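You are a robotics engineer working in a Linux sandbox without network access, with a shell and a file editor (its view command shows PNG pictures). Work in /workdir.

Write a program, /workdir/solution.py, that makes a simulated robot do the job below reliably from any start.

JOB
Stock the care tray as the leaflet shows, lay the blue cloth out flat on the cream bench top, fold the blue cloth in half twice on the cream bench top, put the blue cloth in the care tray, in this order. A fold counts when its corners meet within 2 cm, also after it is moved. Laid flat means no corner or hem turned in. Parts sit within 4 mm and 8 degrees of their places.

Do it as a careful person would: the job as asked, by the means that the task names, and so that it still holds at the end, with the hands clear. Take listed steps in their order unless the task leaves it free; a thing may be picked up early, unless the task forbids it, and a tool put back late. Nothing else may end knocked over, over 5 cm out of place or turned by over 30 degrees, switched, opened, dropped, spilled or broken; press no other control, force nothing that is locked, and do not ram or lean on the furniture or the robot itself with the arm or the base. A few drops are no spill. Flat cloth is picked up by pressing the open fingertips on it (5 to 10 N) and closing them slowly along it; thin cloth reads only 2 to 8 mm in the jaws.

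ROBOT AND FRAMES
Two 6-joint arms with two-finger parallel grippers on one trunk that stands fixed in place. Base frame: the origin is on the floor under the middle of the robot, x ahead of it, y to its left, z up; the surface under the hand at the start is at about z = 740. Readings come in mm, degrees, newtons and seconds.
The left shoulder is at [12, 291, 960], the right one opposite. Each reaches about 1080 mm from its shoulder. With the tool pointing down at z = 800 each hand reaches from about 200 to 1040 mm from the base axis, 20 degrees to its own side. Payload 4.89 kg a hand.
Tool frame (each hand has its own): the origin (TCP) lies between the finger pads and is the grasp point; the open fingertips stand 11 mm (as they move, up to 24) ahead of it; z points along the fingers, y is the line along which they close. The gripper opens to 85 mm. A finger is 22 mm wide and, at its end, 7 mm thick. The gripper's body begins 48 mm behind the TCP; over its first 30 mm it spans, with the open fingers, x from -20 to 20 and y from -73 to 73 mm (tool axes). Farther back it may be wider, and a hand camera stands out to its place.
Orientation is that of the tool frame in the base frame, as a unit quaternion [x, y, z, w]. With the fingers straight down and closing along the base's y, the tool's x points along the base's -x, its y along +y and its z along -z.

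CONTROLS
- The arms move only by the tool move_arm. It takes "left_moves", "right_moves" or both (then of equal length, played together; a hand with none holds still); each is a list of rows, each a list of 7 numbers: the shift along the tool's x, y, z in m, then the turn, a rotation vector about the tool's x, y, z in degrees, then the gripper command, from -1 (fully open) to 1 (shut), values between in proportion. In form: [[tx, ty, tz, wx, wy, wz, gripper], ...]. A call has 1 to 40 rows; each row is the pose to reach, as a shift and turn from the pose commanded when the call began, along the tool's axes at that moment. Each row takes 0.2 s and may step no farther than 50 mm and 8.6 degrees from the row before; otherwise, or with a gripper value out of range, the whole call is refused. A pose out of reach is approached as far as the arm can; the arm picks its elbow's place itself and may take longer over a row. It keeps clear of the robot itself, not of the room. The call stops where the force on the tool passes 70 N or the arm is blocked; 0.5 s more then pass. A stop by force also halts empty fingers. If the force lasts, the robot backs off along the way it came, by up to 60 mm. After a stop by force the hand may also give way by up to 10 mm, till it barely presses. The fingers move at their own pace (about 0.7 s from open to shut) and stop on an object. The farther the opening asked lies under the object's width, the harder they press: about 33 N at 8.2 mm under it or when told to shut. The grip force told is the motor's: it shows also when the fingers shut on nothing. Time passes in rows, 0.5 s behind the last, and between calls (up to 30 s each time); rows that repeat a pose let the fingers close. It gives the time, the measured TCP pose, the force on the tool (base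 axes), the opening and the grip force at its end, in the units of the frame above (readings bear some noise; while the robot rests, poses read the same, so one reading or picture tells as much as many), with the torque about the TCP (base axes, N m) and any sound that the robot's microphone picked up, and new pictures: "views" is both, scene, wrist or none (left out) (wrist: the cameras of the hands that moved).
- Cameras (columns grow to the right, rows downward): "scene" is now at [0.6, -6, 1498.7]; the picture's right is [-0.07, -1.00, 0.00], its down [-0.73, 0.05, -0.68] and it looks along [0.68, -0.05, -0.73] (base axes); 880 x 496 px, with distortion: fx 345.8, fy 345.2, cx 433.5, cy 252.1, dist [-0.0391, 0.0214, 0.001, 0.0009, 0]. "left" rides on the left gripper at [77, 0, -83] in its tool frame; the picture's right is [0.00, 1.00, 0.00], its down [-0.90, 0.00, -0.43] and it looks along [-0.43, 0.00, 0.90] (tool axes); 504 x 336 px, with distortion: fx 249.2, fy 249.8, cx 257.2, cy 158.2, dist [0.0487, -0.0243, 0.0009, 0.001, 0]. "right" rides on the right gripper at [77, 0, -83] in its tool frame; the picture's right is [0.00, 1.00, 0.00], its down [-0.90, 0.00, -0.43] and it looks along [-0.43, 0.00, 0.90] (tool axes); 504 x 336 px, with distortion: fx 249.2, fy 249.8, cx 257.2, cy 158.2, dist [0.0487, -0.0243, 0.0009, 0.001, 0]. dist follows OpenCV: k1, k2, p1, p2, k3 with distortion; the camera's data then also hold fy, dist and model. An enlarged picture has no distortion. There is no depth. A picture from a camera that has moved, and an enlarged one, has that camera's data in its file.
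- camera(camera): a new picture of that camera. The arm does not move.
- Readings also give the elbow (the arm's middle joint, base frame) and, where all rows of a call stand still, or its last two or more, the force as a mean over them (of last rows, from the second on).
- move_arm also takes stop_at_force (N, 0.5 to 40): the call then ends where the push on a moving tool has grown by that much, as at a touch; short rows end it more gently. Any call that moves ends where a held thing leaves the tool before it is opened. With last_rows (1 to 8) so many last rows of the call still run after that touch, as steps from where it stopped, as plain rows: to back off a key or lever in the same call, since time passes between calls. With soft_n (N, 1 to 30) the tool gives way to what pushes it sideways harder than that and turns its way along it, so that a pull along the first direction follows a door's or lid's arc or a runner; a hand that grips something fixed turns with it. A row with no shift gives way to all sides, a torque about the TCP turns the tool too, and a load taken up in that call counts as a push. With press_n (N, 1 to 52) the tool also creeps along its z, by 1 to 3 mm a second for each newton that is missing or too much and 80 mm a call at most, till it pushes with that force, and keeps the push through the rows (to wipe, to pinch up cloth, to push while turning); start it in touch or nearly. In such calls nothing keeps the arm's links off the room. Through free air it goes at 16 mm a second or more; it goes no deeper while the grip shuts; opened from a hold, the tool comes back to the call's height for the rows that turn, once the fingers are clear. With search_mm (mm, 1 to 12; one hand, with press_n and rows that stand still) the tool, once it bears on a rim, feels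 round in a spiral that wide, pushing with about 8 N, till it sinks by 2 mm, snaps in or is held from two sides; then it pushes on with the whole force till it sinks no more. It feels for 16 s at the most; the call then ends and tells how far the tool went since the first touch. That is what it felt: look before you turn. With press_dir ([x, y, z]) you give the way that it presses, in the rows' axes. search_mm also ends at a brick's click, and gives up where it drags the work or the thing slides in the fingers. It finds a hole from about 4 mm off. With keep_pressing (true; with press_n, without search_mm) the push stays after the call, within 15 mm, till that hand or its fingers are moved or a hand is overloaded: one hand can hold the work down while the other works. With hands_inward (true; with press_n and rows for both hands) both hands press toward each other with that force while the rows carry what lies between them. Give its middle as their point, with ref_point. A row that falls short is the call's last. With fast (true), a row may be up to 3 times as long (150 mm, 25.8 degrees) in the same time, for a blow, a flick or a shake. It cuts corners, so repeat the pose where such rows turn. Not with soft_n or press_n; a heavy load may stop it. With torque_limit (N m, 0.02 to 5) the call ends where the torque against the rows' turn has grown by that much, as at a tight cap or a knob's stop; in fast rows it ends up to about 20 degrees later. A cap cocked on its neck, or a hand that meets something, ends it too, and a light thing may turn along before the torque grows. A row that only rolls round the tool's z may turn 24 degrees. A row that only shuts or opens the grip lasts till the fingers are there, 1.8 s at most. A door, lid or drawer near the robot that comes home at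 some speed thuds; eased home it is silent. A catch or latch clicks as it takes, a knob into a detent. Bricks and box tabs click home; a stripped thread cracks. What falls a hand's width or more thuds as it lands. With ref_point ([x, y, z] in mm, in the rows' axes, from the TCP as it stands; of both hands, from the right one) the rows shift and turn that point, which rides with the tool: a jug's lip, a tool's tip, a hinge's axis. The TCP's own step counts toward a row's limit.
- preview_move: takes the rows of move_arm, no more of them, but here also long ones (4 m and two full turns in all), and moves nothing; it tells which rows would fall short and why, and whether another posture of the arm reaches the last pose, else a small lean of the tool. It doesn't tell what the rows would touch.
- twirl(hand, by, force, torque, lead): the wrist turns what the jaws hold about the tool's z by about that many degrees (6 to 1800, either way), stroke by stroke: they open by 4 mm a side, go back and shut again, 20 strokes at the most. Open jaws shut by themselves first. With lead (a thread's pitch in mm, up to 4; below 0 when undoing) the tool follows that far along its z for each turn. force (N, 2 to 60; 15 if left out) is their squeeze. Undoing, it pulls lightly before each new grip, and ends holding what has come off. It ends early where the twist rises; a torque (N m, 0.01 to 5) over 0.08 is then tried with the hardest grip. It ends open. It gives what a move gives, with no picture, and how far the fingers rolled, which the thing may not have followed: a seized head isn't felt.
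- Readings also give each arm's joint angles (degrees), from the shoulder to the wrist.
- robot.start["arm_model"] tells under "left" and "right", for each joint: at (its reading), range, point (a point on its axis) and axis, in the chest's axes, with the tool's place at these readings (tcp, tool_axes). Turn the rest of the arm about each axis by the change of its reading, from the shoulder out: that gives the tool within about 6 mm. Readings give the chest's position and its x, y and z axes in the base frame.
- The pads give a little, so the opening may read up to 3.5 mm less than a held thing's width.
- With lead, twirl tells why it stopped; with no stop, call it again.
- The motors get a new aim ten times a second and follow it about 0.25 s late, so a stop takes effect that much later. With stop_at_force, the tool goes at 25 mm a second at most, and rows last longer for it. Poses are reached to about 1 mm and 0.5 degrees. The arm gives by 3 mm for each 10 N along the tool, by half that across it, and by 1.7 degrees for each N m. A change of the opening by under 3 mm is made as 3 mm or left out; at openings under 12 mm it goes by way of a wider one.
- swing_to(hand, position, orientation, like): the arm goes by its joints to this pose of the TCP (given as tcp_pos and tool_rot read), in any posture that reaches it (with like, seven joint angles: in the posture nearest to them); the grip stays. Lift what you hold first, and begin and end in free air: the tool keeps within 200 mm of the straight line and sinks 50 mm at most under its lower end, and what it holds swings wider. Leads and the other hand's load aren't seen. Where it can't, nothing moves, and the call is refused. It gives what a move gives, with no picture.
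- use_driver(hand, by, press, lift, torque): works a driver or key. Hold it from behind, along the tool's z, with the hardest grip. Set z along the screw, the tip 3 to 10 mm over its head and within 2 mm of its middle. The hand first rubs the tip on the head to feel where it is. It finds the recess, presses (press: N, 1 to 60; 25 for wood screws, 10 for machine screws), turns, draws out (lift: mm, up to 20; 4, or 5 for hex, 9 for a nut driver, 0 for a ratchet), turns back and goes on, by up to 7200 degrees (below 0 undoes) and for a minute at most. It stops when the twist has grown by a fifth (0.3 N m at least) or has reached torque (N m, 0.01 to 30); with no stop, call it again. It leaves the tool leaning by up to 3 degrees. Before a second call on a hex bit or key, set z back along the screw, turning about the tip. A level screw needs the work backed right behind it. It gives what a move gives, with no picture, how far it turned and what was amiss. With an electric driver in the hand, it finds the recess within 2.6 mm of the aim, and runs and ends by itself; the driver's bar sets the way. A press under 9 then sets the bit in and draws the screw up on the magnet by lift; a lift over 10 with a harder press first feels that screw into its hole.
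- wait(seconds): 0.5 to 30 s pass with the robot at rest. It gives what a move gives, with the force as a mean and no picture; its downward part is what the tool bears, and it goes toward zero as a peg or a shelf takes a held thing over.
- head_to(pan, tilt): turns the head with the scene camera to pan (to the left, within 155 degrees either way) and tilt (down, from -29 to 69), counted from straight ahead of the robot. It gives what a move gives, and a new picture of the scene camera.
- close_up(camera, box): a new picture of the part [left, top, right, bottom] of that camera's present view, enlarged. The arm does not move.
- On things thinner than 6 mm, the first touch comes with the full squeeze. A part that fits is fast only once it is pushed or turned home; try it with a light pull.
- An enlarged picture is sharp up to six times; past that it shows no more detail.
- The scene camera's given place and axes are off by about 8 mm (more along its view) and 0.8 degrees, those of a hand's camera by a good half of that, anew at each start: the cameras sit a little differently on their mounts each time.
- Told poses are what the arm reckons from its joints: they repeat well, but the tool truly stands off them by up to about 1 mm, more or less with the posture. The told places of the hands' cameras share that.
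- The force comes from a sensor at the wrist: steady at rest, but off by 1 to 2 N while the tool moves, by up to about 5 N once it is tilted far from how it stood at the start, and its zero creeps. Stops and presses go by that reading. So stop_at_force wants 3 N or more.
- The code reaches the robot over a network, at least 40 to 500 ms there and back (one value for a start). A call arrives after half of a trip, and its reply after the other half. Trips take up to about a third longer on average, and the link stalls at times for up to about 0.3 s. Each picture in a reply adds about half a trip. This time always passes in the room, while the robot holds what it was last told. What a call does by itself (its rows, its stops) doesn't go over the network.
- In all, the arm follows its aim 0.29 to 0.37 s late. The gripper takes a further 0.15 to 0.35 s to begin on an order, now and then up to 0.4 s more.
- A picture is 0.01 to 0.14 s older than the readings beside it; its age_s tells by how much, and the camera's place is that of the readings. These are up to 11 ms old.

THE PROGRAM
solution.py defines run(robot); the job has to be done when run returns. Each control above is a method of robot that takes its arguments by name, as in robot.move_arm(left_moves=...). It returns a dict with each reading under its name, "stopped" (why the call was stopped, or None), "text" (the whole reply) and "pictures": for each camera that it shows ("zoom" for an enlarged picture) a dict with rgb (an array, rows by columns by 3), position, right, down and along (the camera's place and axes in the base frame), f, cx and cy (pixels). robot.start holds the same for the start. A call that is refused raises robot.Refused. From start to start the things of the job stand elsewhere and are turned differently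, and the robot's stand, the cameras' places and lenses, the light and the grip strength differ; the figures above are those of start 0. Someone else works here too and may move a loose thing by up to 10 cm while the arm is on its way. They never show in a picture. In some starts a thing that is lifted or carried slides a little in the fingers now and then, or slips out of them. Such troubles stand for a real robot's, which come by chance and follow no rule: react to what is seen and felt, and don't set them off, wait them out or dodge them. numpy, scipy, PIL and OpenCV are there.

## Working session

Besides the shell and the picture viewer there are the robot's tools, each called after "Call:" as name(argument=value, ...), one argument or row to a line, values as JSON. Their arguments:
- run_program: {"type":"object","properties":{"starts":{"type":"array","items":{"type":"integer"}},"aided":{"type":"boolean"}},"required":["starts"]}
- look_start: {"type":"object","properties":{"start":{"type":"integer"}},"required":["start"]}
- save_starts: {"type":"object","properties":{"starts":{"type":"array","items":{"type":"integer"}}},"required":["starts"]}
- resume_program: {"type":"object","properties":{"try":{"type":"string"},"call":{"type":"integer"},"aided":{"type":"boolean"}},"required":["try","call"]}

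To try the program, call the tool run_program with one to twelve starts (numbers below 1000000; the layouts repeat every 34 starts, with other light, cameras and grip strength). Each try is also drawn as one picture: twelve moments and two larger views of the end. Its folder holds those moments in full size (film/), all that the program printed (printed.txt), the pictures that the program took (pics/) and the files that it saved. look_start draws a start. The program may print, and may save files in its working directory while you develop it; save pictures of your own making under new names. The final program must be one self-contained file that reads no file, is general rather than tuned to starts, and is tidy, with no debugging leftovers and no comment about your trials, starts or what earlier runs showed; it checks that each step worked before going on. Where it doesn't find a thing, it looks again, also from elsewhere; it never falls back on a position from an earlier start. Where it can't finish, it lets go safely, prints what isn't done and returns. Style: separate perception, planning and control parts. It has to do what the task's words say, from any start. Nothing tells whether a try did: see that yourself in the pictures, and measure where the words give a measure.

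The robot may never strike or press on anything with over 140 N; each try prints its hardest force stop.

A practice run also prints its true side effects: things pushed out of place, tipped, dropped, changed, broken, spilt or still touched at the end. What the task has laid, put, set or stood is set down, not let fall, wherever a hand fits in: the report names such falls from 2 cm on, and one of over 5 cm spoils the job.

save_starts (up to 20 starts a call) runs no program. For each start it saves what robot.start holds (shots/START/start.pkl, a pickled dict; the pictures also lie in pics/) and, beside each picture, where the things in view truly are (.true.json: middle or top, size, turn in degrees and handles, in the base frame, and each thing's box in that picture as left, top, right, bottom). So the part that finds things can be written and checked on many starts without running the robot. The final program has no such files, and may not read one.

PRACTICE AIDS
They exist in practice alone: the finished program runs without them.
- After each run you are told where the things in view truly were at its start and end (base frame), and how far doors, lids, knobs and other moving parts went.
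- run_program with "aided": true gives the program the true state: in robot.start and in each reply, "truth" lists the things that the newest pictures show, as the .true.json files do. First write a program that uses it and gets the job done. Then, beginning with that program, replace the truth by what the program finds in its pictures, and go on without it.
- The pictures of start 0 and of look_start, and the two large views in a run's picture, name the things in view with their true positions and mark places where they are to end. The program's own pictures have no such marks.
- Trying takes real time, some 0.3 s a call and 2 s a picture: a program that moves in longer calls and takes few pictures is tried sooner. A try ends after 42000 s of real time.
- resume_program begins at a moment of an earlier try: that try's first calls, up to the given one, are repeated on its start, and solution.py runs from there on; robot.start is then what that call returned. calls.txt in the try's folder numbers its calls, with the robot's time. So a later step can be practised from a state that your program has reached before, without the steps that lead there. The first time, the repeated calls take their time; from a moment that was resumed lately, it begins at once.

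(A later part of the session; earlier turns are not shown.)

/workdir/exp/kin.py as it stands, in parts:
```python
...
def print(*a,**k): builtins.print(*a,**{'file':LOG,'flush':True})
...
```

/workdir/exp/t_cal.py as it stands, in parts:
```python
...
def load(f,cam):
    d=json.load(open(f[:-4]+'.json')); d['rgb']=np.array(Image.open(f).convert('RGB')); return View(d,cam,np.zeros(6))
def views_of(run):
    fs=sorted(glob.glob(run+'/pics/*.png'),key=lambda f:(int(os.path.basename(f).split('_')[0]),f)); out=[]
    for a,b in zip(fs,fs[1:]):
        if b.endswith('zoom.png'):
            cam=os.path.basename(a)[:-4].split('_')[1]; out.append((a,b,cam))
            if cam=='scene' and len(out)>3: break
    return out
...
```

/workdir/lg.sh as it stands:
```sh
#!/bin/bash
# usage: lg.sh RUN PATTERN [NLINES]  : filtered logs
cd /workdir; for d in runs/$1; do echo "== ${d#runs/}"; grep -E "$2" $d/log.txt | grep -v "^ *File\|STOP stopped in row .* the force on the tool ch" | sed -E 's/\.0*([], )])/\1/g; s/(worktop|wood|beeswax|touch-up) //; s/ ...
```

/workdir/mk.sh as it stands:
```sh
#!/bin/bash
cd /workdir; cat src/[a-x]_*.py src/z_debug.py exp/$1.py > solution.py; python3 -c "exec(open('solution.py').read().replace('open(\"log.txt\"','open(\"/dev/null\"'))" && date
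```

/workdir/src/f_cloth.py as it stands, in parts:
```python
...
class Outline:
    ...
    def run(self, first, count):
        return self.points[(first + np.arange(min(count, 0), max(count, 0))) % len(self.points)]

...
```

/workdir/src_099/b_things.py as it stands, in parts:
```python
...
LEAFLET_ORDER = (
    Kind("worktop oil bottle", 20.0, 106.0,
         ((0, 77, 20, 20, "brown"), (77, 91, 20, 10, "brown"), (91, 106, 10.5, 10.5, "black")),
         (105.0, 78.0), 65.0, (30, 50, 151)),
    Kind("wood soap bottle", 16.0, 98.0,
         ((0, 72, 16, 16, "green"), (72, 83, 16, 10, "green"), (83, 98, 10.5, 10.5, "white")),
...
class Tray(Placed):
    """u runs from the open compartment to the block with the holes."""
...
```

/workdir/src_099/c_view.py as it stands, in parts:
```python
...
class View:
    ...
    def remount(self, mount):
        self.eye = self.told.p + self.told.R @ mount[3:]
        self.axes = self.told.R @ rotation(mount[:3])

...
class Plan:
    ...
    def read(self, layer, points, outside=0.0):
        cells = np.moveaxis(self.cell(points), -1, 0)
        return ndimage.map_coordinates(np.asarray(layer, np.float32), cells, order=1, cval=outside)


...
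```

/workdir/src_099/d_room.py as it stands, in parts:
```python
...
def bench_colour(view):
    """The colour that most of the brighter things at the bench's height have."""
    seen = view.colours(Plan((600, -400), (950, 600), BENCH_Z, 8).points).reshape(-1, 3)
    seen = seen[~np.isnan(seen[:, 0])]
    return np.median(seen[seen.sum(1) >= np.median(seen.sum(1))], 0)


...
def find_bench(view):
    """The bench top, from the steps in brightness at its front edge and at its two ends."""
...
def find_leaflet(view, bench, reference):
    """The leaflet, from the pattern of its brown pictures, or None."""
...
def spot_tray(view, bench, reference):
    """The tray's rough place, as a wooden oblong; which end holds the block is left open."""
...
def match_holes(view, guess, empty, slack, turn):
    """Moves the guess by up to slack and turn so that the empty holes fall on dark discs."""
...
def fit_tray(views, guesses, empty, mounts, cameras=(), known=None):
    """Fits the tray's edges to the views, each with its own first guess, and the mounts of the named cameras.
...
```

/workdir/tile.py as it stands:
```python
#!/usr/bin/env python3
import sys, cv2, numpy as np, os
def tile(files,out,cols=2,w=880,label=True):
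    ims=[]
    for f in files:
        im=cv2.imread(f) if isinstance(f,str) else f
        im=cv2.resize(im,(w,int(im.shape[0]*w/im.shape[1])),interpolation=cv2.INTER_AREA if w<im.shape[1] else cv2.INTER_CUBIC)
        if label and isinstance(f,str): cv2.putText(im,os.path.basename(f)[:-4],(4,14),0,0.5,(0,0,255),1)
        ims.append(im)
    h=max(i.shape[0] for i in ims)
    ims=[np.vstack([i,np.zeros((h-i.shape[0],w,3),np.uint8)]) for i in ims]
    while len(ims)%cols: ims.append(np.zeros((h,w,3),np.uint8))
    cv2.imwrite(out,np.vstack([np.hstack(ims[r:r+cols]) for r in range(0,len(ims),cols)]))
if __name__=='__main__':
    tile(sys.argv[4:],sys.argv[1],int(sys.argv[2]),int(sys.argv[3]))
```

```bash
cd /workdir && grep -n "DEEPEST_SAG =" src/*.py && cat > exp/mk_cal.py <<'E'
import sys,pickle; run='runs/'+sys.argv[1]; __name__='m'
exec(open('/workdir/exp/t_cal.py').read())
vs=views_of(run); whole=load(vs[0][0],'scene'); bench=find_bench(whole); refs={'scene':bench_colour(whole)}
rough=spot_tray(whole,bench,refs['scene']); close=load(vs[0][1],'scene')
s,tray=max((match_holes(close,Tray(rough.centre,rough.yaw+t),LEAFLET_ORDER,25,7) for t in(0,180)),key=lambda m:m[0])
V=[load(b,c) for a,b,c in vs[1:-1]]; G=[match_holes(v,tray,LEAFLET_ORDER,90,5)[1] for v in V]
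for a,b,c in vs[1:-1]:
    v=load(a,c)
    if c not in refs or v.eye[2]>1190: refs[c]=bench_colour(v)
T,m,_=fit_tray(V,G,LEAFLET_ORDER,{c:np.zeros(6) for c in('scene','left','right')},['left','right'])
c=load(vs[-1][1],'scene'); m=fit_tray([c],[match_holes(c,tray,LEAFLET_ORDER,25,4)[1]],LEAFLET_ORDER,m,['scene'],T)[1]
whole=load(vs[-1][0],'scene'); whole.remount(m['scene']); bench=find_bench(whole); leaf=find_leaflet(whole,bench,refs['scene'])
st=pickle.load(open('shots/%s/start.pkl'%run.split('start')[1],'rb')); st={'arm_model':st['arm_model'],'chest position':st['chest position'],'pictures':{'scene':{'position':st['pictures']['scene']['position']}}}
pickle.dump((m,refs,[(t.centre,t.yaw) for t in(bench,T,leaf)],st,True),open(run+'/cal.pkl','wb')); print(T.centre,T.yaw,bench.centre)
E
python3 exp/mk_cal.py 099_start139 && ./res.sh k2 099_start139
```

```text
src/f_cloth.py:32:DEEPEST_SAG = 15.0Traceback (most recent call last):
  File "/workdir/exp/mk_cal.py", line 3, in <module>
    vs=views_of(run); whole=load(vs[0][0],'scene'); bench=find_bench(whole); refs={'scene':bench_colour(whole)}
  File "<string>", line 9, in views_of
TypeError: unsupported operand type(s) for +: 'function' and 'str'
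```

```bash
cd /workdir && sed -i "s/; run='runs/; RUN='runs/; s/views_of(run)/views_of(RUN)/; s/%run.split/%RUN.split/; s/open(run+/open(RUN+/" exp/mk_cal.py && python3 exp/mk_cal.py 099_start139 && ./res.sh k2 099_start139
```

```text
[660.1  20.3 740. ] 276.0690889911279 [480.9 200.  740. ]
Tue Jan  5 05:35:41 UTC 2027
```

Call:
resume_program(
  try="099_start139",
  call=447,
  aided=true,
)

```text
start 139: the program ran to its end; ended at 833 s after 33 calls; force stops 0; side effects: none; picture: runs/101_start139/film.png
truly, at the start (base frame, mm): care tray middle [660.0, 20.0, 760.0], turned -84.0 degrees; worktop oil bottle middle [848.0, -160.0, 793.0], turned 93.0 degrees; wood soap bottle middle [830.0, -77.0, 789.0], turned -95.0 degrees; beeswax jar middle [670.0, -195.0, 766.0], turned 24.0 degrees; touch-up stick middle [783.0, -199.0, 775.0], turned -11.0 degrees; touch-up pen middle [814.0, 35.0, 776.0], turned -77.0 degrees; blue cloth middle [683.0, 417.0, 759.0], its own corners [[677.0, 545.0, 744.0], [655.0, 428.0, 741.0], [767.0, 329.0, 741.0], [648.0, 416.0, 785.0]], 19% lying open; cream bench top top [880.0, 200.0, 740.0], turned -90.0 degrees; care tray top [655.0, 66.0, 746.0], turned -84.0 degrees
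truly, at the end (base frame, mm): care tray middle [660.0, 20.0, 760.0], turned -84.0 degrees; worktop oil bottle middle [749.0, -76.0, 799.0], turned -84.0 degrees; wood soap bottle middle [696.0, -81.0, 795.0], turned -85.0 degrees; beeswax jar middle [641.0, -87.0, 772.0], turned -85.0 degrees; touch-up stick middle [581.0, -67.0, 781.0], turned -42.0 degrees; touch-up pen middle [587.0, -118.0, 782.0], turned -56.0 degrees; blue cloth middle [560.0, 293.0, 751.0], its own corners [[565.0, 260.0, 741.0], [537.0, 283.0, 741.0], [528.0, 280.0, 741.0], [513.0, 318.0, 741.0]], 21% lying open; cream bench top top [880.0, 200.0, 740.0], turned -90.0 degrees; care tray top [655.0, 66.0, 746.0], turned -84.0 degrees
False
 raise Trouble("the cloth is not laid out flat")
<run_path>.Trouble: the cloth is not laid out flat
```

```bash
cd /workdir; W=170 ./lg.sh '101_start139' '.' 30; python3 tile.py v/a.png 4 400 runs/101_start139/cl_*.png; sed -n 1,255p src/i_cloth_plans.py | grep -n "def choose_tips" -B32 -A22
```

```text
== 101_start139
748 #3 tray wrong 1
748 #4 SAG 29.1
755 #7 site [700,408,740] -37.8
755 #7 RECOVER left True
773 #14 TRUE 0.17 [[580,223,742],[568,226,741],[565,239,740],[563,275,740]]
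773 #14 edge 44 [479.3,293.1,740] 0.05
773 #14 TRAIL [550.4,378.8,742] 108.3 0.90 (left)
783 #18 pinched ((left 2.90 29.8 0))
802 #25 TRUE 0.18 [[579,337,741],[600,310,741],[605,319,746],[598,278,741]]
802 #25 edge 42 [479.4,288.3,740] 0.03
802 #25 TRAIL [615.6,365.3,742] 102.6 0.90 (left)
816 #29 pinched ((left 3.20 3.70 0))
212-    for left, right in (tips, tips[::-1]):
213-        across = left.point - right.point
214-        way = 1 if cross(across, outline.centre - right.point)[2] > 0 else -1
215-        pinches = {"left": bite(world, left), "right": bite(world, right)}
216-        ends = hem_ends(site, way, min(apart(pinches["left"].point, pinches["right"].point) - 6, CLOTH_SIDE))
217-        turn = abs(wrap(bearing(across) - site.yaw - 90))
218-        plan = turn < 125 and plan_lay(arms, world, pinches, ends, site.yaw + 90 - 90 * way, SPREAD)
219-        if plan:
220-            plans.append((plan[0] + 0.1 * turn, plan[1]))
221-    return min(plans, key=lambda plan: plan[0])[1] if plans else None
222-
223-
224-# A place where the cloth was let go, and the belief that it is a corner.
225-Mark = namedtuple("Mark", "point belief")
226-
227-
228-def corner_beliefs(outline, marks):
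229-    """For each tip, how likely it is a corner of the cloth, and whether the cloth was last held there."""
230-    beliefs = [max(np.interp(tip.angle, (70, 100, 112, 125, 148), (0.85, 0.7, 0.4, 0.15, 0.03)), tip.squareness)
231-               for tip in outline.tips]
232-    stale = [False] * len(beliefs)
233-    for mark in marks:
234-        distances = [apart(tip.point, mark.point) for tip in outline.tips]
235-        held, farthest = np.argmin(distances), np.argmax(distances)
236-        if distances[held] < 50:
237-            beliefs[held], stale[held] = max(mark.belief, outline.tips[held].squareness), True
238-        if len(marks) == 1:
239-            beliefs[farthest] = max(beliefs[farthest], 0.9)
240-            beliefs[held] = 0.95 if distances[farthest] > 340 else min(beliefs[held], 0.3)
241-    return beliefs, stale
242-
243-
244:def choose_tips(outline, marks, missed, restart, rng):
245-    """What to take the cloth by next, the best first: two tips or one, each with the belief that it is a corner.
246-
247-    missed: places where a pinch got nothing; restart: whether to let it hang from one tip in any case."""
248-    tips, (beliefs, stale) = list(outline.tips), corner_beliefs(outline, marks)
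249-    heaped = outline.area < 0.3 * CLOTH_SIDE ** 2
250-    choices = [(0.1 * belief + 0.0002 * apart(tip.point, outline.centre) - 0.05 * stale[i], (i,))
251-               for i, (tip, belief) in enumerate(zip(tips, beliefs))]
252-    for i, j in () if heaped or restart else itertools.combinations(range(len(tips)), 2):
253-        span = apart(tips[i].point, tips[j].point)
254-        bulge = min(outline.bulge(tips[i], tips[j]), outline.bulge(tips[j], tips[i]))
255-        low, high = sorted((beliefs[i], beliefs[j]))
```

View /workdir/v/a.png

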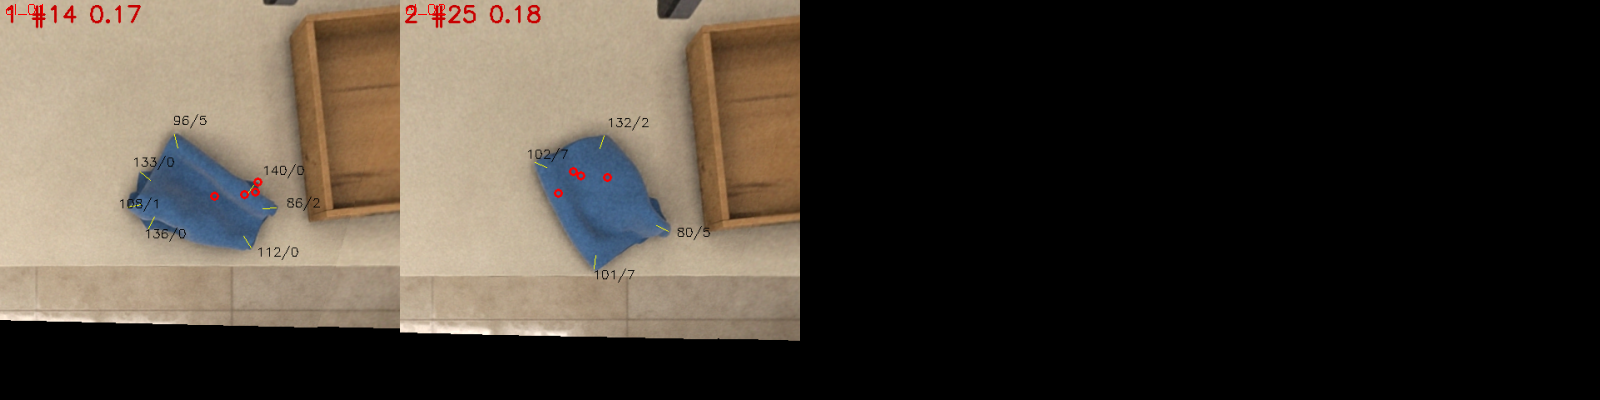

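```bash
cd /workdir && python3 final.py use && wc -l solution.py && awk 'length>130' solution.py | wc -l && rm -rf src_102 && cp -r src src_102 && grep -n -i -E "truth|debug|note\(|show\(|open\(|imwrite|pickle" solution.py | head
```

```text
unused globals []
hole undefined {'BLOCK_TOP'} unused set()
3178 lines; over 130: 0
3177 solution.py
0
953:    def is_open(self):
2812:            if outline.is_open():
2819:            scrapes = scrapes + 1 if scrapes < 2 and outline.is_open() and self.scrape(outline, scrapes > 0) else 0
2833:        while len(done) < 4 and outline.is_open():
```

```bash
cd /workdir && cat src/r_run.py && cat src/q_cloth.py
```

```text
def let_go_of_all(stocking, folding):
    """Sets down whatever the hands hold and takes them out of the way."""
    control = stocking.control
    for hand in HANDS:
        if control.loads[hand]:
            stocking.put_down(hand)
        elif folding.holding([hand]):
            folding.lower(hand)
            folding.release([hand])
    control.rest()


def run(robot):
    world = World()
    control = Control(robot, world)
    survey = Survey(control)
    stocking, folding = Stocking(control, survey), Folding(control, survey)
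    try:
        survey.first_look()
        stocking.run()
        save_cal(robot, control, survey); note("STOCKED")
        folding.run()
        note("DONE")
        print("Done: the tray is stocked, and the cloth lies folded in it.")
    except Exception as trouble:
        note(traceback.format_exc())
        undone = [f"put the {kind.name} in its hole" for kind in world.empty_holes()] + list(Folding.STEPS[folding.steps_done:])
        print(f"Stopped: {trouble}. Not done: {'; '.join(undone)}.")
    try:
        let_go_of_all(stocking, folding)
    except robot.Refused as refusal:
        print(f"The hands could not be taken clear: {refusal}")


# Seconds after which the cloth is given up, and those that a new beginning with it takes.
TIME_ALLOWED, TIME_PER_ATTEMPT = 4800.0, 800.0


def part(stations, first, last):
    return {hand: poses[first:last] for hand, poses in stations.items()}


class ClothHandling:
    """Looks at the cloth, pinches it and lays it down."""

    def __init__(self, control, survey):
        self.control, self.survey, self.world, self.arms = control, survey, control.world, control.arms
        self.near = None

    def time_left(self):
        return TIME_ALLOWED - self.control.state["clock"]

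    def find(self):
        """Finds the cloth anywhere on the bench, from the head."""
        control, world = self.control, self.world
        control.rest()
        for aside in (0, 350, -350):
            view = control.turn_head(world.bench.point(250, aside))
            points = spot_cloth(view, self.survey.reference(view), world.bench)
            if points is not None:
                return at(points.mean(0), BENCH_Z)
        raise Trouble("the blue cloth was not found")

    def look(self, distance=480, height=2.0):
        """The cloth's whole outline, from a hand's camera."""
        control, views = self.control, []
        for attempt in range(5):
            if self.near is None:
                self.near, views = self.find(), []
            hand = self.survey.overlook(self.near, distance + 20 * attempt, sights=(-18, -28, -5))
            if hand:
                box = self.near + 0.45 * distance * np.array([(x, y, 0) for x in (-1, 1) for y in (-1, 1)])
                whole = control.look(hand)
                views = [control.enlarge(whole, box), whole] + views
                outline = see_cloth(views, [self.survey.reference(view) for view in views], self.near, self.world.bench,
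                                    BENCH_Z + height)
                if outline.whole:
                    self.near = at(outline.centre, BENCH_Z)
                    show(outline, views)
                    self.survey.watch_tray(whole)
                    self.survey.watch_edge(whole, self.near)
                    return outline
            self.near = at(outline.centre, BENCH_Z) if hand and outline.area > 4000 else None
        raise Trouble("the blue cloth could not be seen whole")

    def peer(self, outline, way):
        """A close look at the corner that points toward a bearing."""
        control, corner, view = self.control, outline.corner_toward(way), outline.view
        for hand, pose in plan_peering(self.arms, self.world, corner.point(-15, 0), corner.yaw)[:6]:
            control.rest([OTHER[hand]])
            if not control.travel(hand, pose, FULL_OPENING):
                view = control.look_closely(hand, corner.point(-15, 0), 42)
                break
        report_peer(self, outline, view, corner)
        return CloseCorner(view, self.survey.reference(view), corner)

    def hover(self, poses, opening, height=HOVER):
        """Brings the hands over their poses; a hand without one goes to rest."""
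        control = self.control
        control.rest([hand for hand in HANDS if hand not in poses])
        goals = {hand: Pose(pose.p + UP * height, pose.R) for hand, pose in poses.items()}
        for aside in (0, 90, 180):
            for hand in sorted(goals, key=lambda hand: norm(control.pose(hand).p - goals[hand].p)):
                back = unit(at(self.arms[hand].base - goals[hand].p)) + UP * 0.3
                control.travel(hand, Pose(goals[hand].p + aside * back, goals[hand].R), opening)
            stations = {hand: [control.pose(hand), goals[hand]] for hand in goals}
            if (max(norm(first.p - last.p) for first, last in stations.values()) < 1.1 * aside + 5
                    and clear_way(self.arms, self.world, stations)):
                if not (aside and control.move({hand: [goal] for hand, goal in goals.items()})):
                    return True
        self.world.shunned += poses.values()
        note("NOHOVER")
        return False

    def unmoved(self, outline):
        """Whether the hands' cameras see the flat cloth where it was."""
        views = [self.control.look(hand) for hand in HANDS]
        return outline.agrees(views, [self.survey.reference(view) for view in views])

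    def pinch(self, poses, opening, force=6, thickness=2.0):
        """Presses the open fingertips on the cloth and closes them. True if all hands have some of it."""
        control = self.control
        control.move({hand: [Pose(pose.p + UP * thickness, pose.R)] for hand, pose in poses.items()}, 18)
        control.play({hand: [control.pose(hand)] * 4 for hand in poses}, dict.fromkeys(poses, [opening] * 3 + [0.0]),
                     press_n=force)
        control.play({hand: [Pose(control.pose(hand).p + UP * 4, control.pose(hand).R)] * 3 for hand in poses})
        note("pinched", [(hand, control.opening(hand), control.state[hand + "_grip_force"], lean_of(poses[hand])) for hand in poses])
        return self.holding(poses)

    def holding(self, hands):
        return all(self.control.asked[hand] < 1 < self.control.opening(hand) + 0.1 for hand in hands)

    def release(self, hands, opening=36.0, force=None):
        """Opens the fingers and lifts them; pressing while they open smooths out what they have gathered."""
        control = self.control
        if force:
            control.play({hand: [control.pose(hand)] * 3 for hand in hands}, dict.fromkeys(hands, (0.0, 0.0, opening)),
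                         press_n=force)
        else:
            control.grip(hands, opening)
        control.lift(hands, 60, 20)

    def follow(self, stations, pace=30.0):
        """Carries the cloth through the stations. False if a hand has lost it or was stopped."""
        stopped = self.control.move(stations, pace)
        if stopped or not self.holding(stations): note("LOST", [self.control.opening(hand) for hand in stations])
        return not stopped and self.holding(stations)

    def shift(self, outline, stations):
        """Pins all layers of the cloth under the fingertips and slides it. False if it was left as it lay."""
        control = self.control
        if not (self.hover({hand: poses[0] for hand, poses in stations.items()}, 0.0) and self.unmoved(outline)):
            return False
        control.move({hand: [Pose(poses[0].p + UP * 6, poses[0].R)] for hand, poses in stations.items()}, 18)
        legs = {hand: list(zip(poses, poses[1:])) for hand, poses in stations.items()}
        longest = max(apart(first.p, last.p) for first, last in itertools.chain(*legs.values()))
        count, paths = min(34 // len(legs["left"]), 2 + int(longest / 7)), {}
        for hand, poses in stations.items():
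            path = [pose for leg in legs[hand] for pose in self.arms[hand].between(*leg, count)]
            paths[hand] = [Pose(pose.p + UP * 6, pose.R) for pose in [poses[0]] * 4 + path + [poses[-1]] * 2]
        control.play(paths, press_n=14)
        note("SHIFT", [(lean_of(p[0]), lean_of(p[-1]), control.pose(h).p - p[-1].p) for h, p in stations.items()])
        control.lift(HANDS, 50, 25)
        return True


class Spreading(ClothHandling):
    """Lays the cloth out flat."""

    def __init__(self, control, survey):
        super().__init__(control, survey)
        self.site = self.lines = self.planned_for = None
        self.marks, self.missed, self.random = [], [], np.random.default_rng(0)

    def choose_site(self):
        if self.planned_for is not self.world.tray:
            self.site, self.planned_for = plan_site(self.arms, self.world), self.world.tray
            if self.site is None:
                raise Trouble("there is no room to spread the cloth")
            self.lines = trail_lines(self.arms, self.world, self.site)
            note("site", self.site.centre, self.site.yaw)

    def lay_flat(self):
        """Returns the outline of the flat cloth. Handling creases it, so less is asked of it with each round."""
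        self.world.heap, areas, leeway, scrapes, uncurled = None, [], 2.5, 0, False
        while self.time_left() > 0:
            outline = self.smooth(self.look())
            if outline.is_open():
                if not uncurled and outline.is_flat(WIDEST_LEEWAY) and self.uncurl(outline):
                    uncurled = True
                    continue
                if outline.is_flat(leeway):
                    note("FLAT")
                    return outline
                leeway = min(leeway + 1, WIDEST_LEEWAY)
            scrapes = scrapes + 1 if scrapes < 2 and outline.is_open() and self.scrape(outline, scrapes > 0) else 0
            if scrapes:
                continue
            self.choose_site()
            areas, uncurled = areas + [outline.area] if len(self.marks) == 2 else [], False
            stuck = len(areas) >= 3 and areas[-1] < min(1.05 * max(areas[:-2]), 0.75 * CLOTH_SIDE ** 2)
            choices = choose_tips(outline, self.marks, self.missed, stuck, self.random)
            if not any(self.spread(outline, choice) if len(choice) == 2 else self.trail(*choice[0]) for choice in choices):
                raise Trouble("the cloth is out of reach")
        raise Trouble("the cloth is not laid out flat")

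    def smooth(self, outline):
        """Draws the corners of an open cloth outward till it is flat. Returns its outline."""
        done = []
        while len(done) < 4 and outline.is_open():
            corners = outline.corners()
            if outline.is_flat() and not any(unsmoothed(corners, done)):
                break
            held = np.mean([mark.point for mark in self.marks], 0) if self.marks and not done else None
            plans = ((side, plan_smoothing(self.arms, self.world, outline, side, pull))
                     for side in smoothing_order(corners, held, done) for pull in (12, 4, 0))
            side, stations = next((plan for plan in plans if plan[1]), (0, None))
            if not stations:
                break
            done.append(bearing(corners[(side + 1) % 4] - corners[side]) - 90)
            note("SMOOTH", done[-1], own() is not None and [int(np.argmin(np.linalg.norm(own() - p[0].p, axis=1))) for p in stations.values()], apart(*[p.p for p in stations["left"][1:]]))
            if self.hover({hand: poses[0] for hand, poses in stations.items()}, 0.0) and self.unmoved(outline):
                self.slide(stations)
            outline = self.look()
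        return outline

    def slide(self, stations):
        """Slides the fingertips to their second station under a light push, skims on to their third, and pats there."""
        control = self.control
        control.move({hand: [Pose(poses[0].p + UP * 3, poses[0].R)] for hand, poses in stations.items()}, 18)
        shifts = {hand: poses[1].p - poses[0].p for hand, poses in stations.items()}
        shares = np.r_[0, 0, np.linspace(0, 1, 2 + int(max(map(norm, shifts.values())) / 5)), 1]
        control.play({hand: [Pose(control.pose(hand).p + share * shift, control.pose(hand).R) for share in shares]
                      for hand, shift in shifts.items()}, press_n=3)
        control.move({hand: [Pose(control.pose(hand).p + pose.p - poses[1].p + UP * 4.5, pose.R) for pose in poses[1:]]
                      for hand, poses in stations.items()}, 8)
        control.play({hand: [control.pose(hand)] * 3 for hand in stations}, press_n=6)
        control.lift(stations, 50, 25)

    def uncurl(self, outline):
        """Bends back the corners that curl up, by gathering them a little between the fingertips. False if none does."""
        control, (wide, narrow) = self.control, UNCURLING
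        curled = [corner for corner in outline.corners()
                  if self.peer(outline, bearing(corner - outline.centre)).height(outline) > HIGHEST_TIP]
        for corner in curled:
            stations = plan_uncurling(self.arms, self.world, outline, corner)
            note("UNCURL", bool(stations))
            if stations and self.hover({hand: poses[0] for hand, poses in stations.items()}, wide) and self.unmoved(outline):
                control.move(part(stations, 0, 1), 18)
                control.move(part(stations, 1, None), 8)
                for openings in ((wide, wide, wide, narrow), (narrow, narrow, wide)):
                    control.play({hand: [control.pose(hand)] * len(openings) for hand in stations},
                                 dict.fromkeys(stations, openings), press_n=6)
                control.lift(stations, 60, 20)
        return bool(curled)

    def scrape(self, outline, again):
        """Lets a corner or a hem that is tucked under hang over the front edge and draws it back, which turns it out.

        False if nothing is tucked under or there is no way to."""
        arms, world, (ear, sides) = self.arms, self.world, outline.tuck(again)
        lanes = plan_lanes(arms, world, outline.centre, CLOTH_SIDE, CLOTH_SIDE, plan_fold) if sides else []
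        shifts = [plan_shift(arms, world, np.roll(outline.corners(), -side, 0), lane) for side in sides for lane in lanes[:1]]
        note("SCRAPE", ear, sides, lanes, [bool(s) for s in shifts])
        if not any(shifts):
            return False
        self.marks = []
        if self.shift(outline, min(filter(None, shifts), key=lambda shift: shift[0])[1]):
            self.near, overhang = world.bench.point(HALF, lanes[0]), 1.4 * max(ear, 20) + 18
            outline = self.look()
            corners = np.array([outline.whole_corner(corner) for corner in corners_from(outline, world.bench.yaw + 180)])
            pull = abs(world.bench.local(corners[:2])[:, 0]).max() < 45 and plan_pull(arms, world, corners, overhang)
            if pull and self.shift(outline, pull[1]):
                outline = self.look()
                draw = plan_draw_back(arms, world, corners_from(outline, world.bench.yaw + 180), overhang + 25)
                if draw:
                    self.shift(outline, draw[1])
        return True

    def take(self, stations, opening):
        """Pinches the cloth at the first stations. If that fails, notes where, and lets go."""
        control = self.control
        firsts = {hand: poses[0] for hand, poses in stations.items()}
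        if self.hover(firsts, opening) and self.pinch(firsts, opening):
            self.missed, self.marks = [], []
            return True
        self.missed += [poses[0].p for hand, poses in stations.items() if not self.holding([hand])]
        shut = [hand for hand in stations if control.asked[hand] < 1]
        if shut:
            self.release(shut, opening)
        return False

    def trail(self, tip, belief):
        """Takes the cloth by a tip and trails it out on the bench. False if there is no way to."""
        stations = plan_trail(self.arms, self.world, self.lines, bite(self.world, tip, 20))
        note("TRAIL", tip.point, tip.angle, belief, stations and list(stations))
        if stations and self.take(stations, TRAIL.opening):
            self.trail_along(stations, belief)
        return bool(stations)

    def trail_along(self, stations, belief):
        (hand, poses), = stations.items()
        laid = self.follow({hand: poses[1:-3]}) and self.follow({hand: poses[-3:]}, 25)
        if not laid and self.holding([hand]):
            self.lower(hand)
        self.release([hand])
        self.marks = [Mark(at(poses[-1].p, BENCH_Z), belief)] if laid else []
        self.near = at(poses[-1].p + poses[-3].p, 2 * BENCH_Z) / 2 if laid else None

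    def lower(self, hand):
        now = self.control.pose(hand)
        self.control.move({hand: [Pose(at(now.p, min(now.p[2], BENCH_Z + 50)), now.R)]}, 25, stop_at_force=15)

    def recover(self):
        """After a carry has gone wrong: one hand lets go, and the other trails out what it still holds."""
        control = self.control
        keeper = max(HANDS, key=lambda hand: self.holding([hand]))
        control.grip([OTHER[keeper]], PINCH_OPENING)
        control.lift([OTHER[keeper]], 60)
        control.rest([OTHER[keeper]])
        self.choose_site()
        stations = self.holding([keeper]) and plan_trail_on(self.arms, self.world, self.lines, keeper, control.pose(keeper))
        note("RECOVER", keeper, bool(stations))
        if stations:
            self.trail_along(stations, 0.5)
        else:
            if self.holding([keeper]):
                self.lower(keeper)
            self.release([keeper])
            self.near, self.marks = None, []

    def spread(self, outline, choice):
        """Takes the cloth by two tips, draws it taut and lays it on the site. False if there is no way to."""
        tips = [tip for tip, _ in choice]
        stations = plan_spread(self.arms, self.world, self.site, outline, tips)
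        note("SPREAD", [(tip.point[:2], tip.angle, belief) for tip, belief in choice], apart(tips[0].point, tips[1].point), bool(stations))
        if stations and self.take(stations, SPREAD.opening):
            down = (self.follow({hand: poses[1:-3] for hand, poses in stations.items()})
                    and self.stretch({hand: poses[-4:] for hand, poses in stations.items()}))
            if down and self.follow({hand: poses[1:] for hand, poses in down.items()}, 25):
                self.release(HANDS, 48.0, 5)
                self.near = self.site.centre
                for hand, poses in stations.items():
                    belief = min(choice, key=lambda each: apart(each[0].point, poses[0].p))[1]
                    self.marks.append(Mark(at(down[hand][-1].p, BENCH_Z), belief))
            else:
                self.recover()
        return bool(stations)

    def stretch(self, stations):
        """Parts the hands till the cloth pulls on them. Returns the stations for that span, or None if it is lost."""
        control = self.control
        slack = control.force("right") - control.force("left")
        for _ in range(15):
            wider = self.widened(stations, 6)
            if not wider:
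                break
            control.move({hand: poses[:1] * 2 for hand, poses in wider.items()})
            tension = (control.force("right") - control.force("left") - slack) @ self.site.axes[1] / 2
            if not self.holding(HANDS):
                return None
            if tension < 1.5:
                stations = wider
            if tension > 0.6:
                break
        note("   tension", _, apart(stations["left"][-1].p, stations["right"][-1].p), tension if wider else None, control.opening("left"), control.opening("right"))
        return stations

    def widened(self, stations, extra):
        """The stations with the hands farther apart, by moving the hand that has more room. None if neither has."""
        options = []
        for hand, side in (("left", 1), ("right", -1)):
            poses = [Pose(pose.p + side * extra * self.site.axes[1], pose.R) for pose in stations[hand]]
            room = min(min(self.arms[hand].slack(pose) for pose in poses), free_margin(self.world, at(poses[-1].p, BENCH_Z)) - 20)
            options.append((room, dict(stations, **{hand: poses})))
        room, wider = max(options, key=lambda option: option[0])
        return wider if room > 2 else None


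class Folding(Spreading):
    """Folds the flat cloth twice and lays it in the tray."""
    STEPS = ("lay the cloth out flat", "fold it in half", "fold it in half again", "put it in the tray")

    def __init__(self, control, survey):
        super().__init__(control, survey)
        self.steps_done, self.turned = 0, 0.0

    def run(self):
        while True:
            try:
                return self.go_through()
            except Botched as botch:
                if self.time_left() < TIME_PER_ATTEMPT:
                    raise
                note("BOTCHED", botch)
                print(f"Beginning again with the cloth: {botch}.")

    def go_through(self):
        self.steps_done, self.marks = 0, []
        outline, ahead = self.lay_flat(), self.world.bench.yaw
        self.steps_done = 1
        outline = self.fold(outline, [ahead + 150, ahead + 210], 480)
        self.check(outline.is_oblong(HALF, CLOTH_SIDE, 17) and self.corners_meet(outline, ahead + 45, ahead - 45),
                   "the corners of the first fold do not meet")
        outline = self.fold(outline, [ahead + 90, ahead - 90], 400)
        self.check(outline.is_oblong(HALF, HALF, 11.5) and self.corners_meet(outline, ahead + wrap(self.turned) / 2),
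                   "the corners of the second fold do not meet")
        outline, tips = self.stow(outline, self.turned)
        self.check(outline.is_oblong(HALF, HALF, 15) and self.world.tray.holds(outline.points)
                   and self.corners_meet(outline, tips), "it does not lie folded in the tray")

    def corners_meet(self, outline, *ways):
        return all(self.peer(outline, way).spread() < WIDEST_SPREAD for way in ways)

    def hangs_together(self, left, right):
        """Whether the head sees no loose layer on the folded cloth that hangs from these two points."""
        view, frame = self.control.look("scene"), Placed((left + right) / 2, bearing(left - right) - 90)
        note("SAG", sag_of(view, self.survey.reference(view), frame))
        return sag_of(view, self.survey.reference(view), frame) < DEEPEST_SAG

    def check(self, good, fault):
        if not good:
            raise Botched(fault)
        self.steps_done += 1

    def bring_to_edge(self, outline, sides, planner, distance):
        """Slides the cloth till a side that faces one of the bearings overhangs.

        Returns its outline, and its corners as if none of them drooped."""
        arms, world, lanes = self.arms, self.world, None
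        for _ in range(5):
            choices = [corners_from(outline, side) for side in sides]
            insets = world.bench.local(choices[0][:2])[:, 0]
            if lanes and abs(insets - 12).max() < 20:
                pulled = choices[0] - np.outer(insets[[0, 1, 1, 0]] + OVERHANG, world.bench.axes[0])
                pull = planner(arms, world, pulled) and plan_pull(arms, world, choices[0])
                if pull and self.shift(outline, pull[1]):
                    outline = self.look(distance)
                    return outline, np.vstack([pulled[:2], corners_from(outline, sides[0])[2:]])
                lanes = lanes[1:] + lanes[:1]
            lanes = lanes or plan_lanes(arms, world, outline.centre, *side_lengths(choices[0])[:2], planner)
            shifts = [(plan_shift(arms, world, corners, lane), side)
                      for corners, side in zip(choices, sides) for lane in lanes[:1]]
            if not any(shift for shift, _ in shifts):
                world.shunned = []
                raise Botched("the cloth cannot be slid to the bench's edge")
            (_, stations), side = min((each for each in shifts if each[0]), key=lambda each: each[0][0])
            if self.shift(outline, stations):
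                sides, self.turned = [world.bench.yaw + 180], self.turned + wrap(world.bench.yaw + 180 - side)
                self.near = world.bench.point(apart(*choices[0][1:3]) / 2, lanes[0])
            outline = self.look(distance)
            report("shifted", world.bench, outline)
        raise Botched("the cloth does not stay at the bench's edge")

    def take_hem(self, outline, sides, planner, distance):
        """Brings a side of the cloth to the edge and clasps it. Returns the planner's plan and the cloth's corners."""
        self.turned = 0.0
        for _ in range(4):
            outline, corners = self.bring_to_edge(outline, sides, planner, distance)
            plan = planner(self.arms, self.world, corners)
            if plan and self.clasp(outline, plan):
                self.world.shunned = []
                return plan, corners
            outline, sides = self.look(distance), [self.world.bench.yaw + 180]
        raise Botched("the hands do not get hold of the hem")

    def clasp(self, outline, plan):
        """Takes the overhanging hem between the fingers. Unless both hands have it, they back out again."""
        control = self.control
        note("CLASP", plan.cost, self.world.bench.local(corners_from(outline, self.world.bench.yaw + 180))[:, :2].round(), "true", bl())
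        if not (self.hover({hand: poses[0] for hand, poses in plan.coming.items()}, CLOSING[0], 0) and self.unmoved(outline)):
            return False
        stopped = control.move(part(plan.coming, 1, 2), 30) or control.move(part(plan.coming, 2, None), 9)
        if not stopped:
            note("scooped", ["%.0f/%.0f" % (math.degrees(math.asin(q[0].R[:, 2] @ self.world.bench.axes[1])), math.degrees(math.acos(abs(q[0].R[2, 1])))) for q in plan.going.values()])
            control.play({hand: poses + poses[-1:] for hand, poses in plan.closing.items()},
                         dict.fromkeys(HANDS, np.r_[CLOSING[1:], 0, 0]))
            note("clasped", [(control.opening(h), norm(control.force(h))) for h in HANDS], bl(True))
            if self.holding(HANDS):
                return True
        self.world.shunned += [plan.going[hand][0] for hand in HANDS if not self.holding([hand])]
        if not stopped:
            control.play({hand: poses[::-1] for hand, poses in plan.closing.items()}, dict.fromkeys(HANDS, CLOSING[::-1]))
        control.move({hand: poses[1::-1] for hand, poses in plan.coming.items()}, 12)
        return False

    def carry(self, stations, pace):
        if not self.follow(stations, pace):
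            self.recover()
            raise Botched("it has slipped from the fingers")

    def let_go(self, plan):
        self.control.move(part(plan.leaving, 0, 1), 2.1, dict.fromkeys(HANDS, PARTING))
        self.control.move(part(plan.leaving, 1, None), 8)

    def fold(self, outline, sides, distance):
        """Folds the cloth in half, from a side that faces one of the bearings. Returns its outline."""
        control = self.control
        plan, corners = self.take_hem(outline, sides, plan_fold, distance)
        self.carry(part(plan.going, 1, -2), 22)
        for hand, corner, side in (("left", corners[3], 1), ("right", corners[2], -1)):
            view = control.look(hand)
            drift = corner_drift(view, self.survey.reference(view), corner, self.world.bench.yaw + 45 * side)
            note("PIC", _N[0], "drift", drift, bl())
            for poses in (plan.going, plan.leaving):
                poses[hand] = [Pose(pose.p + drift, pose.R) for pose in poses[hand]]
        self.follow(part(plan.going, -2, None), 14)
        note("down", bl(True))
        self.let_go(plan)
        self.near = np.average(corners, 0, (1, 1, 3, 3))
        outline = self.look(0.8 * distance)
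        report("fold", self.world.bench, outline); note("at", bl())
        return outline

    def stow(self, outline, side):
        """Lays the folded cloth in the compartment, held by the side that faces so far round from its far one.

        Returns its outline, and the bearing of the corner between those two sides."""
        world = self.world
        plan, _ = self.take_hem(outline, [world.bench.yaw + side], plan_stowing, 300)
        self.carry(part(plan.going, 1, -DESCENT), 22)
        planned_for = world.tray
        self.survey.glance_at_tray()
        if not self.hangs_together(*(plan.going[hand][-1 - DESCENT].p for hand in ("left", "right"))):
            self.recover()
            raise Botched("a layer of it hangs loose")
        if world.tray is not planned_for:
            for hand, poses in itertools.product(HANDS, (plan.going, plan.leaving)):
                poses[hand] = moved_with(poses[hand][-1 - DESCENT:], planned_for, world.tray)
            if not clear_way(self.arms, world, {hand: plan.going[hand] + plan.leaving[hand] for hand in HANDS}):
                self.recover()
                raise Botched("the tray has been moved")
        self.carry(part(plan.going, -1 - DESCENT, -2), 14)
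        self.follow(part(plan.going, -2, None), 10)
        hung()
        self.let_go(plan)
        self.near = at(world.tray.compartment(), BENCH_Z)
        outline = self.look(330, 10)
        left = bearing(plan.going["left"][-1].p - plan.going["right"][-1].p)
        report("stow", self.world.bench, outline)
        return outline, left + 90 - wrap(side) / 2
```

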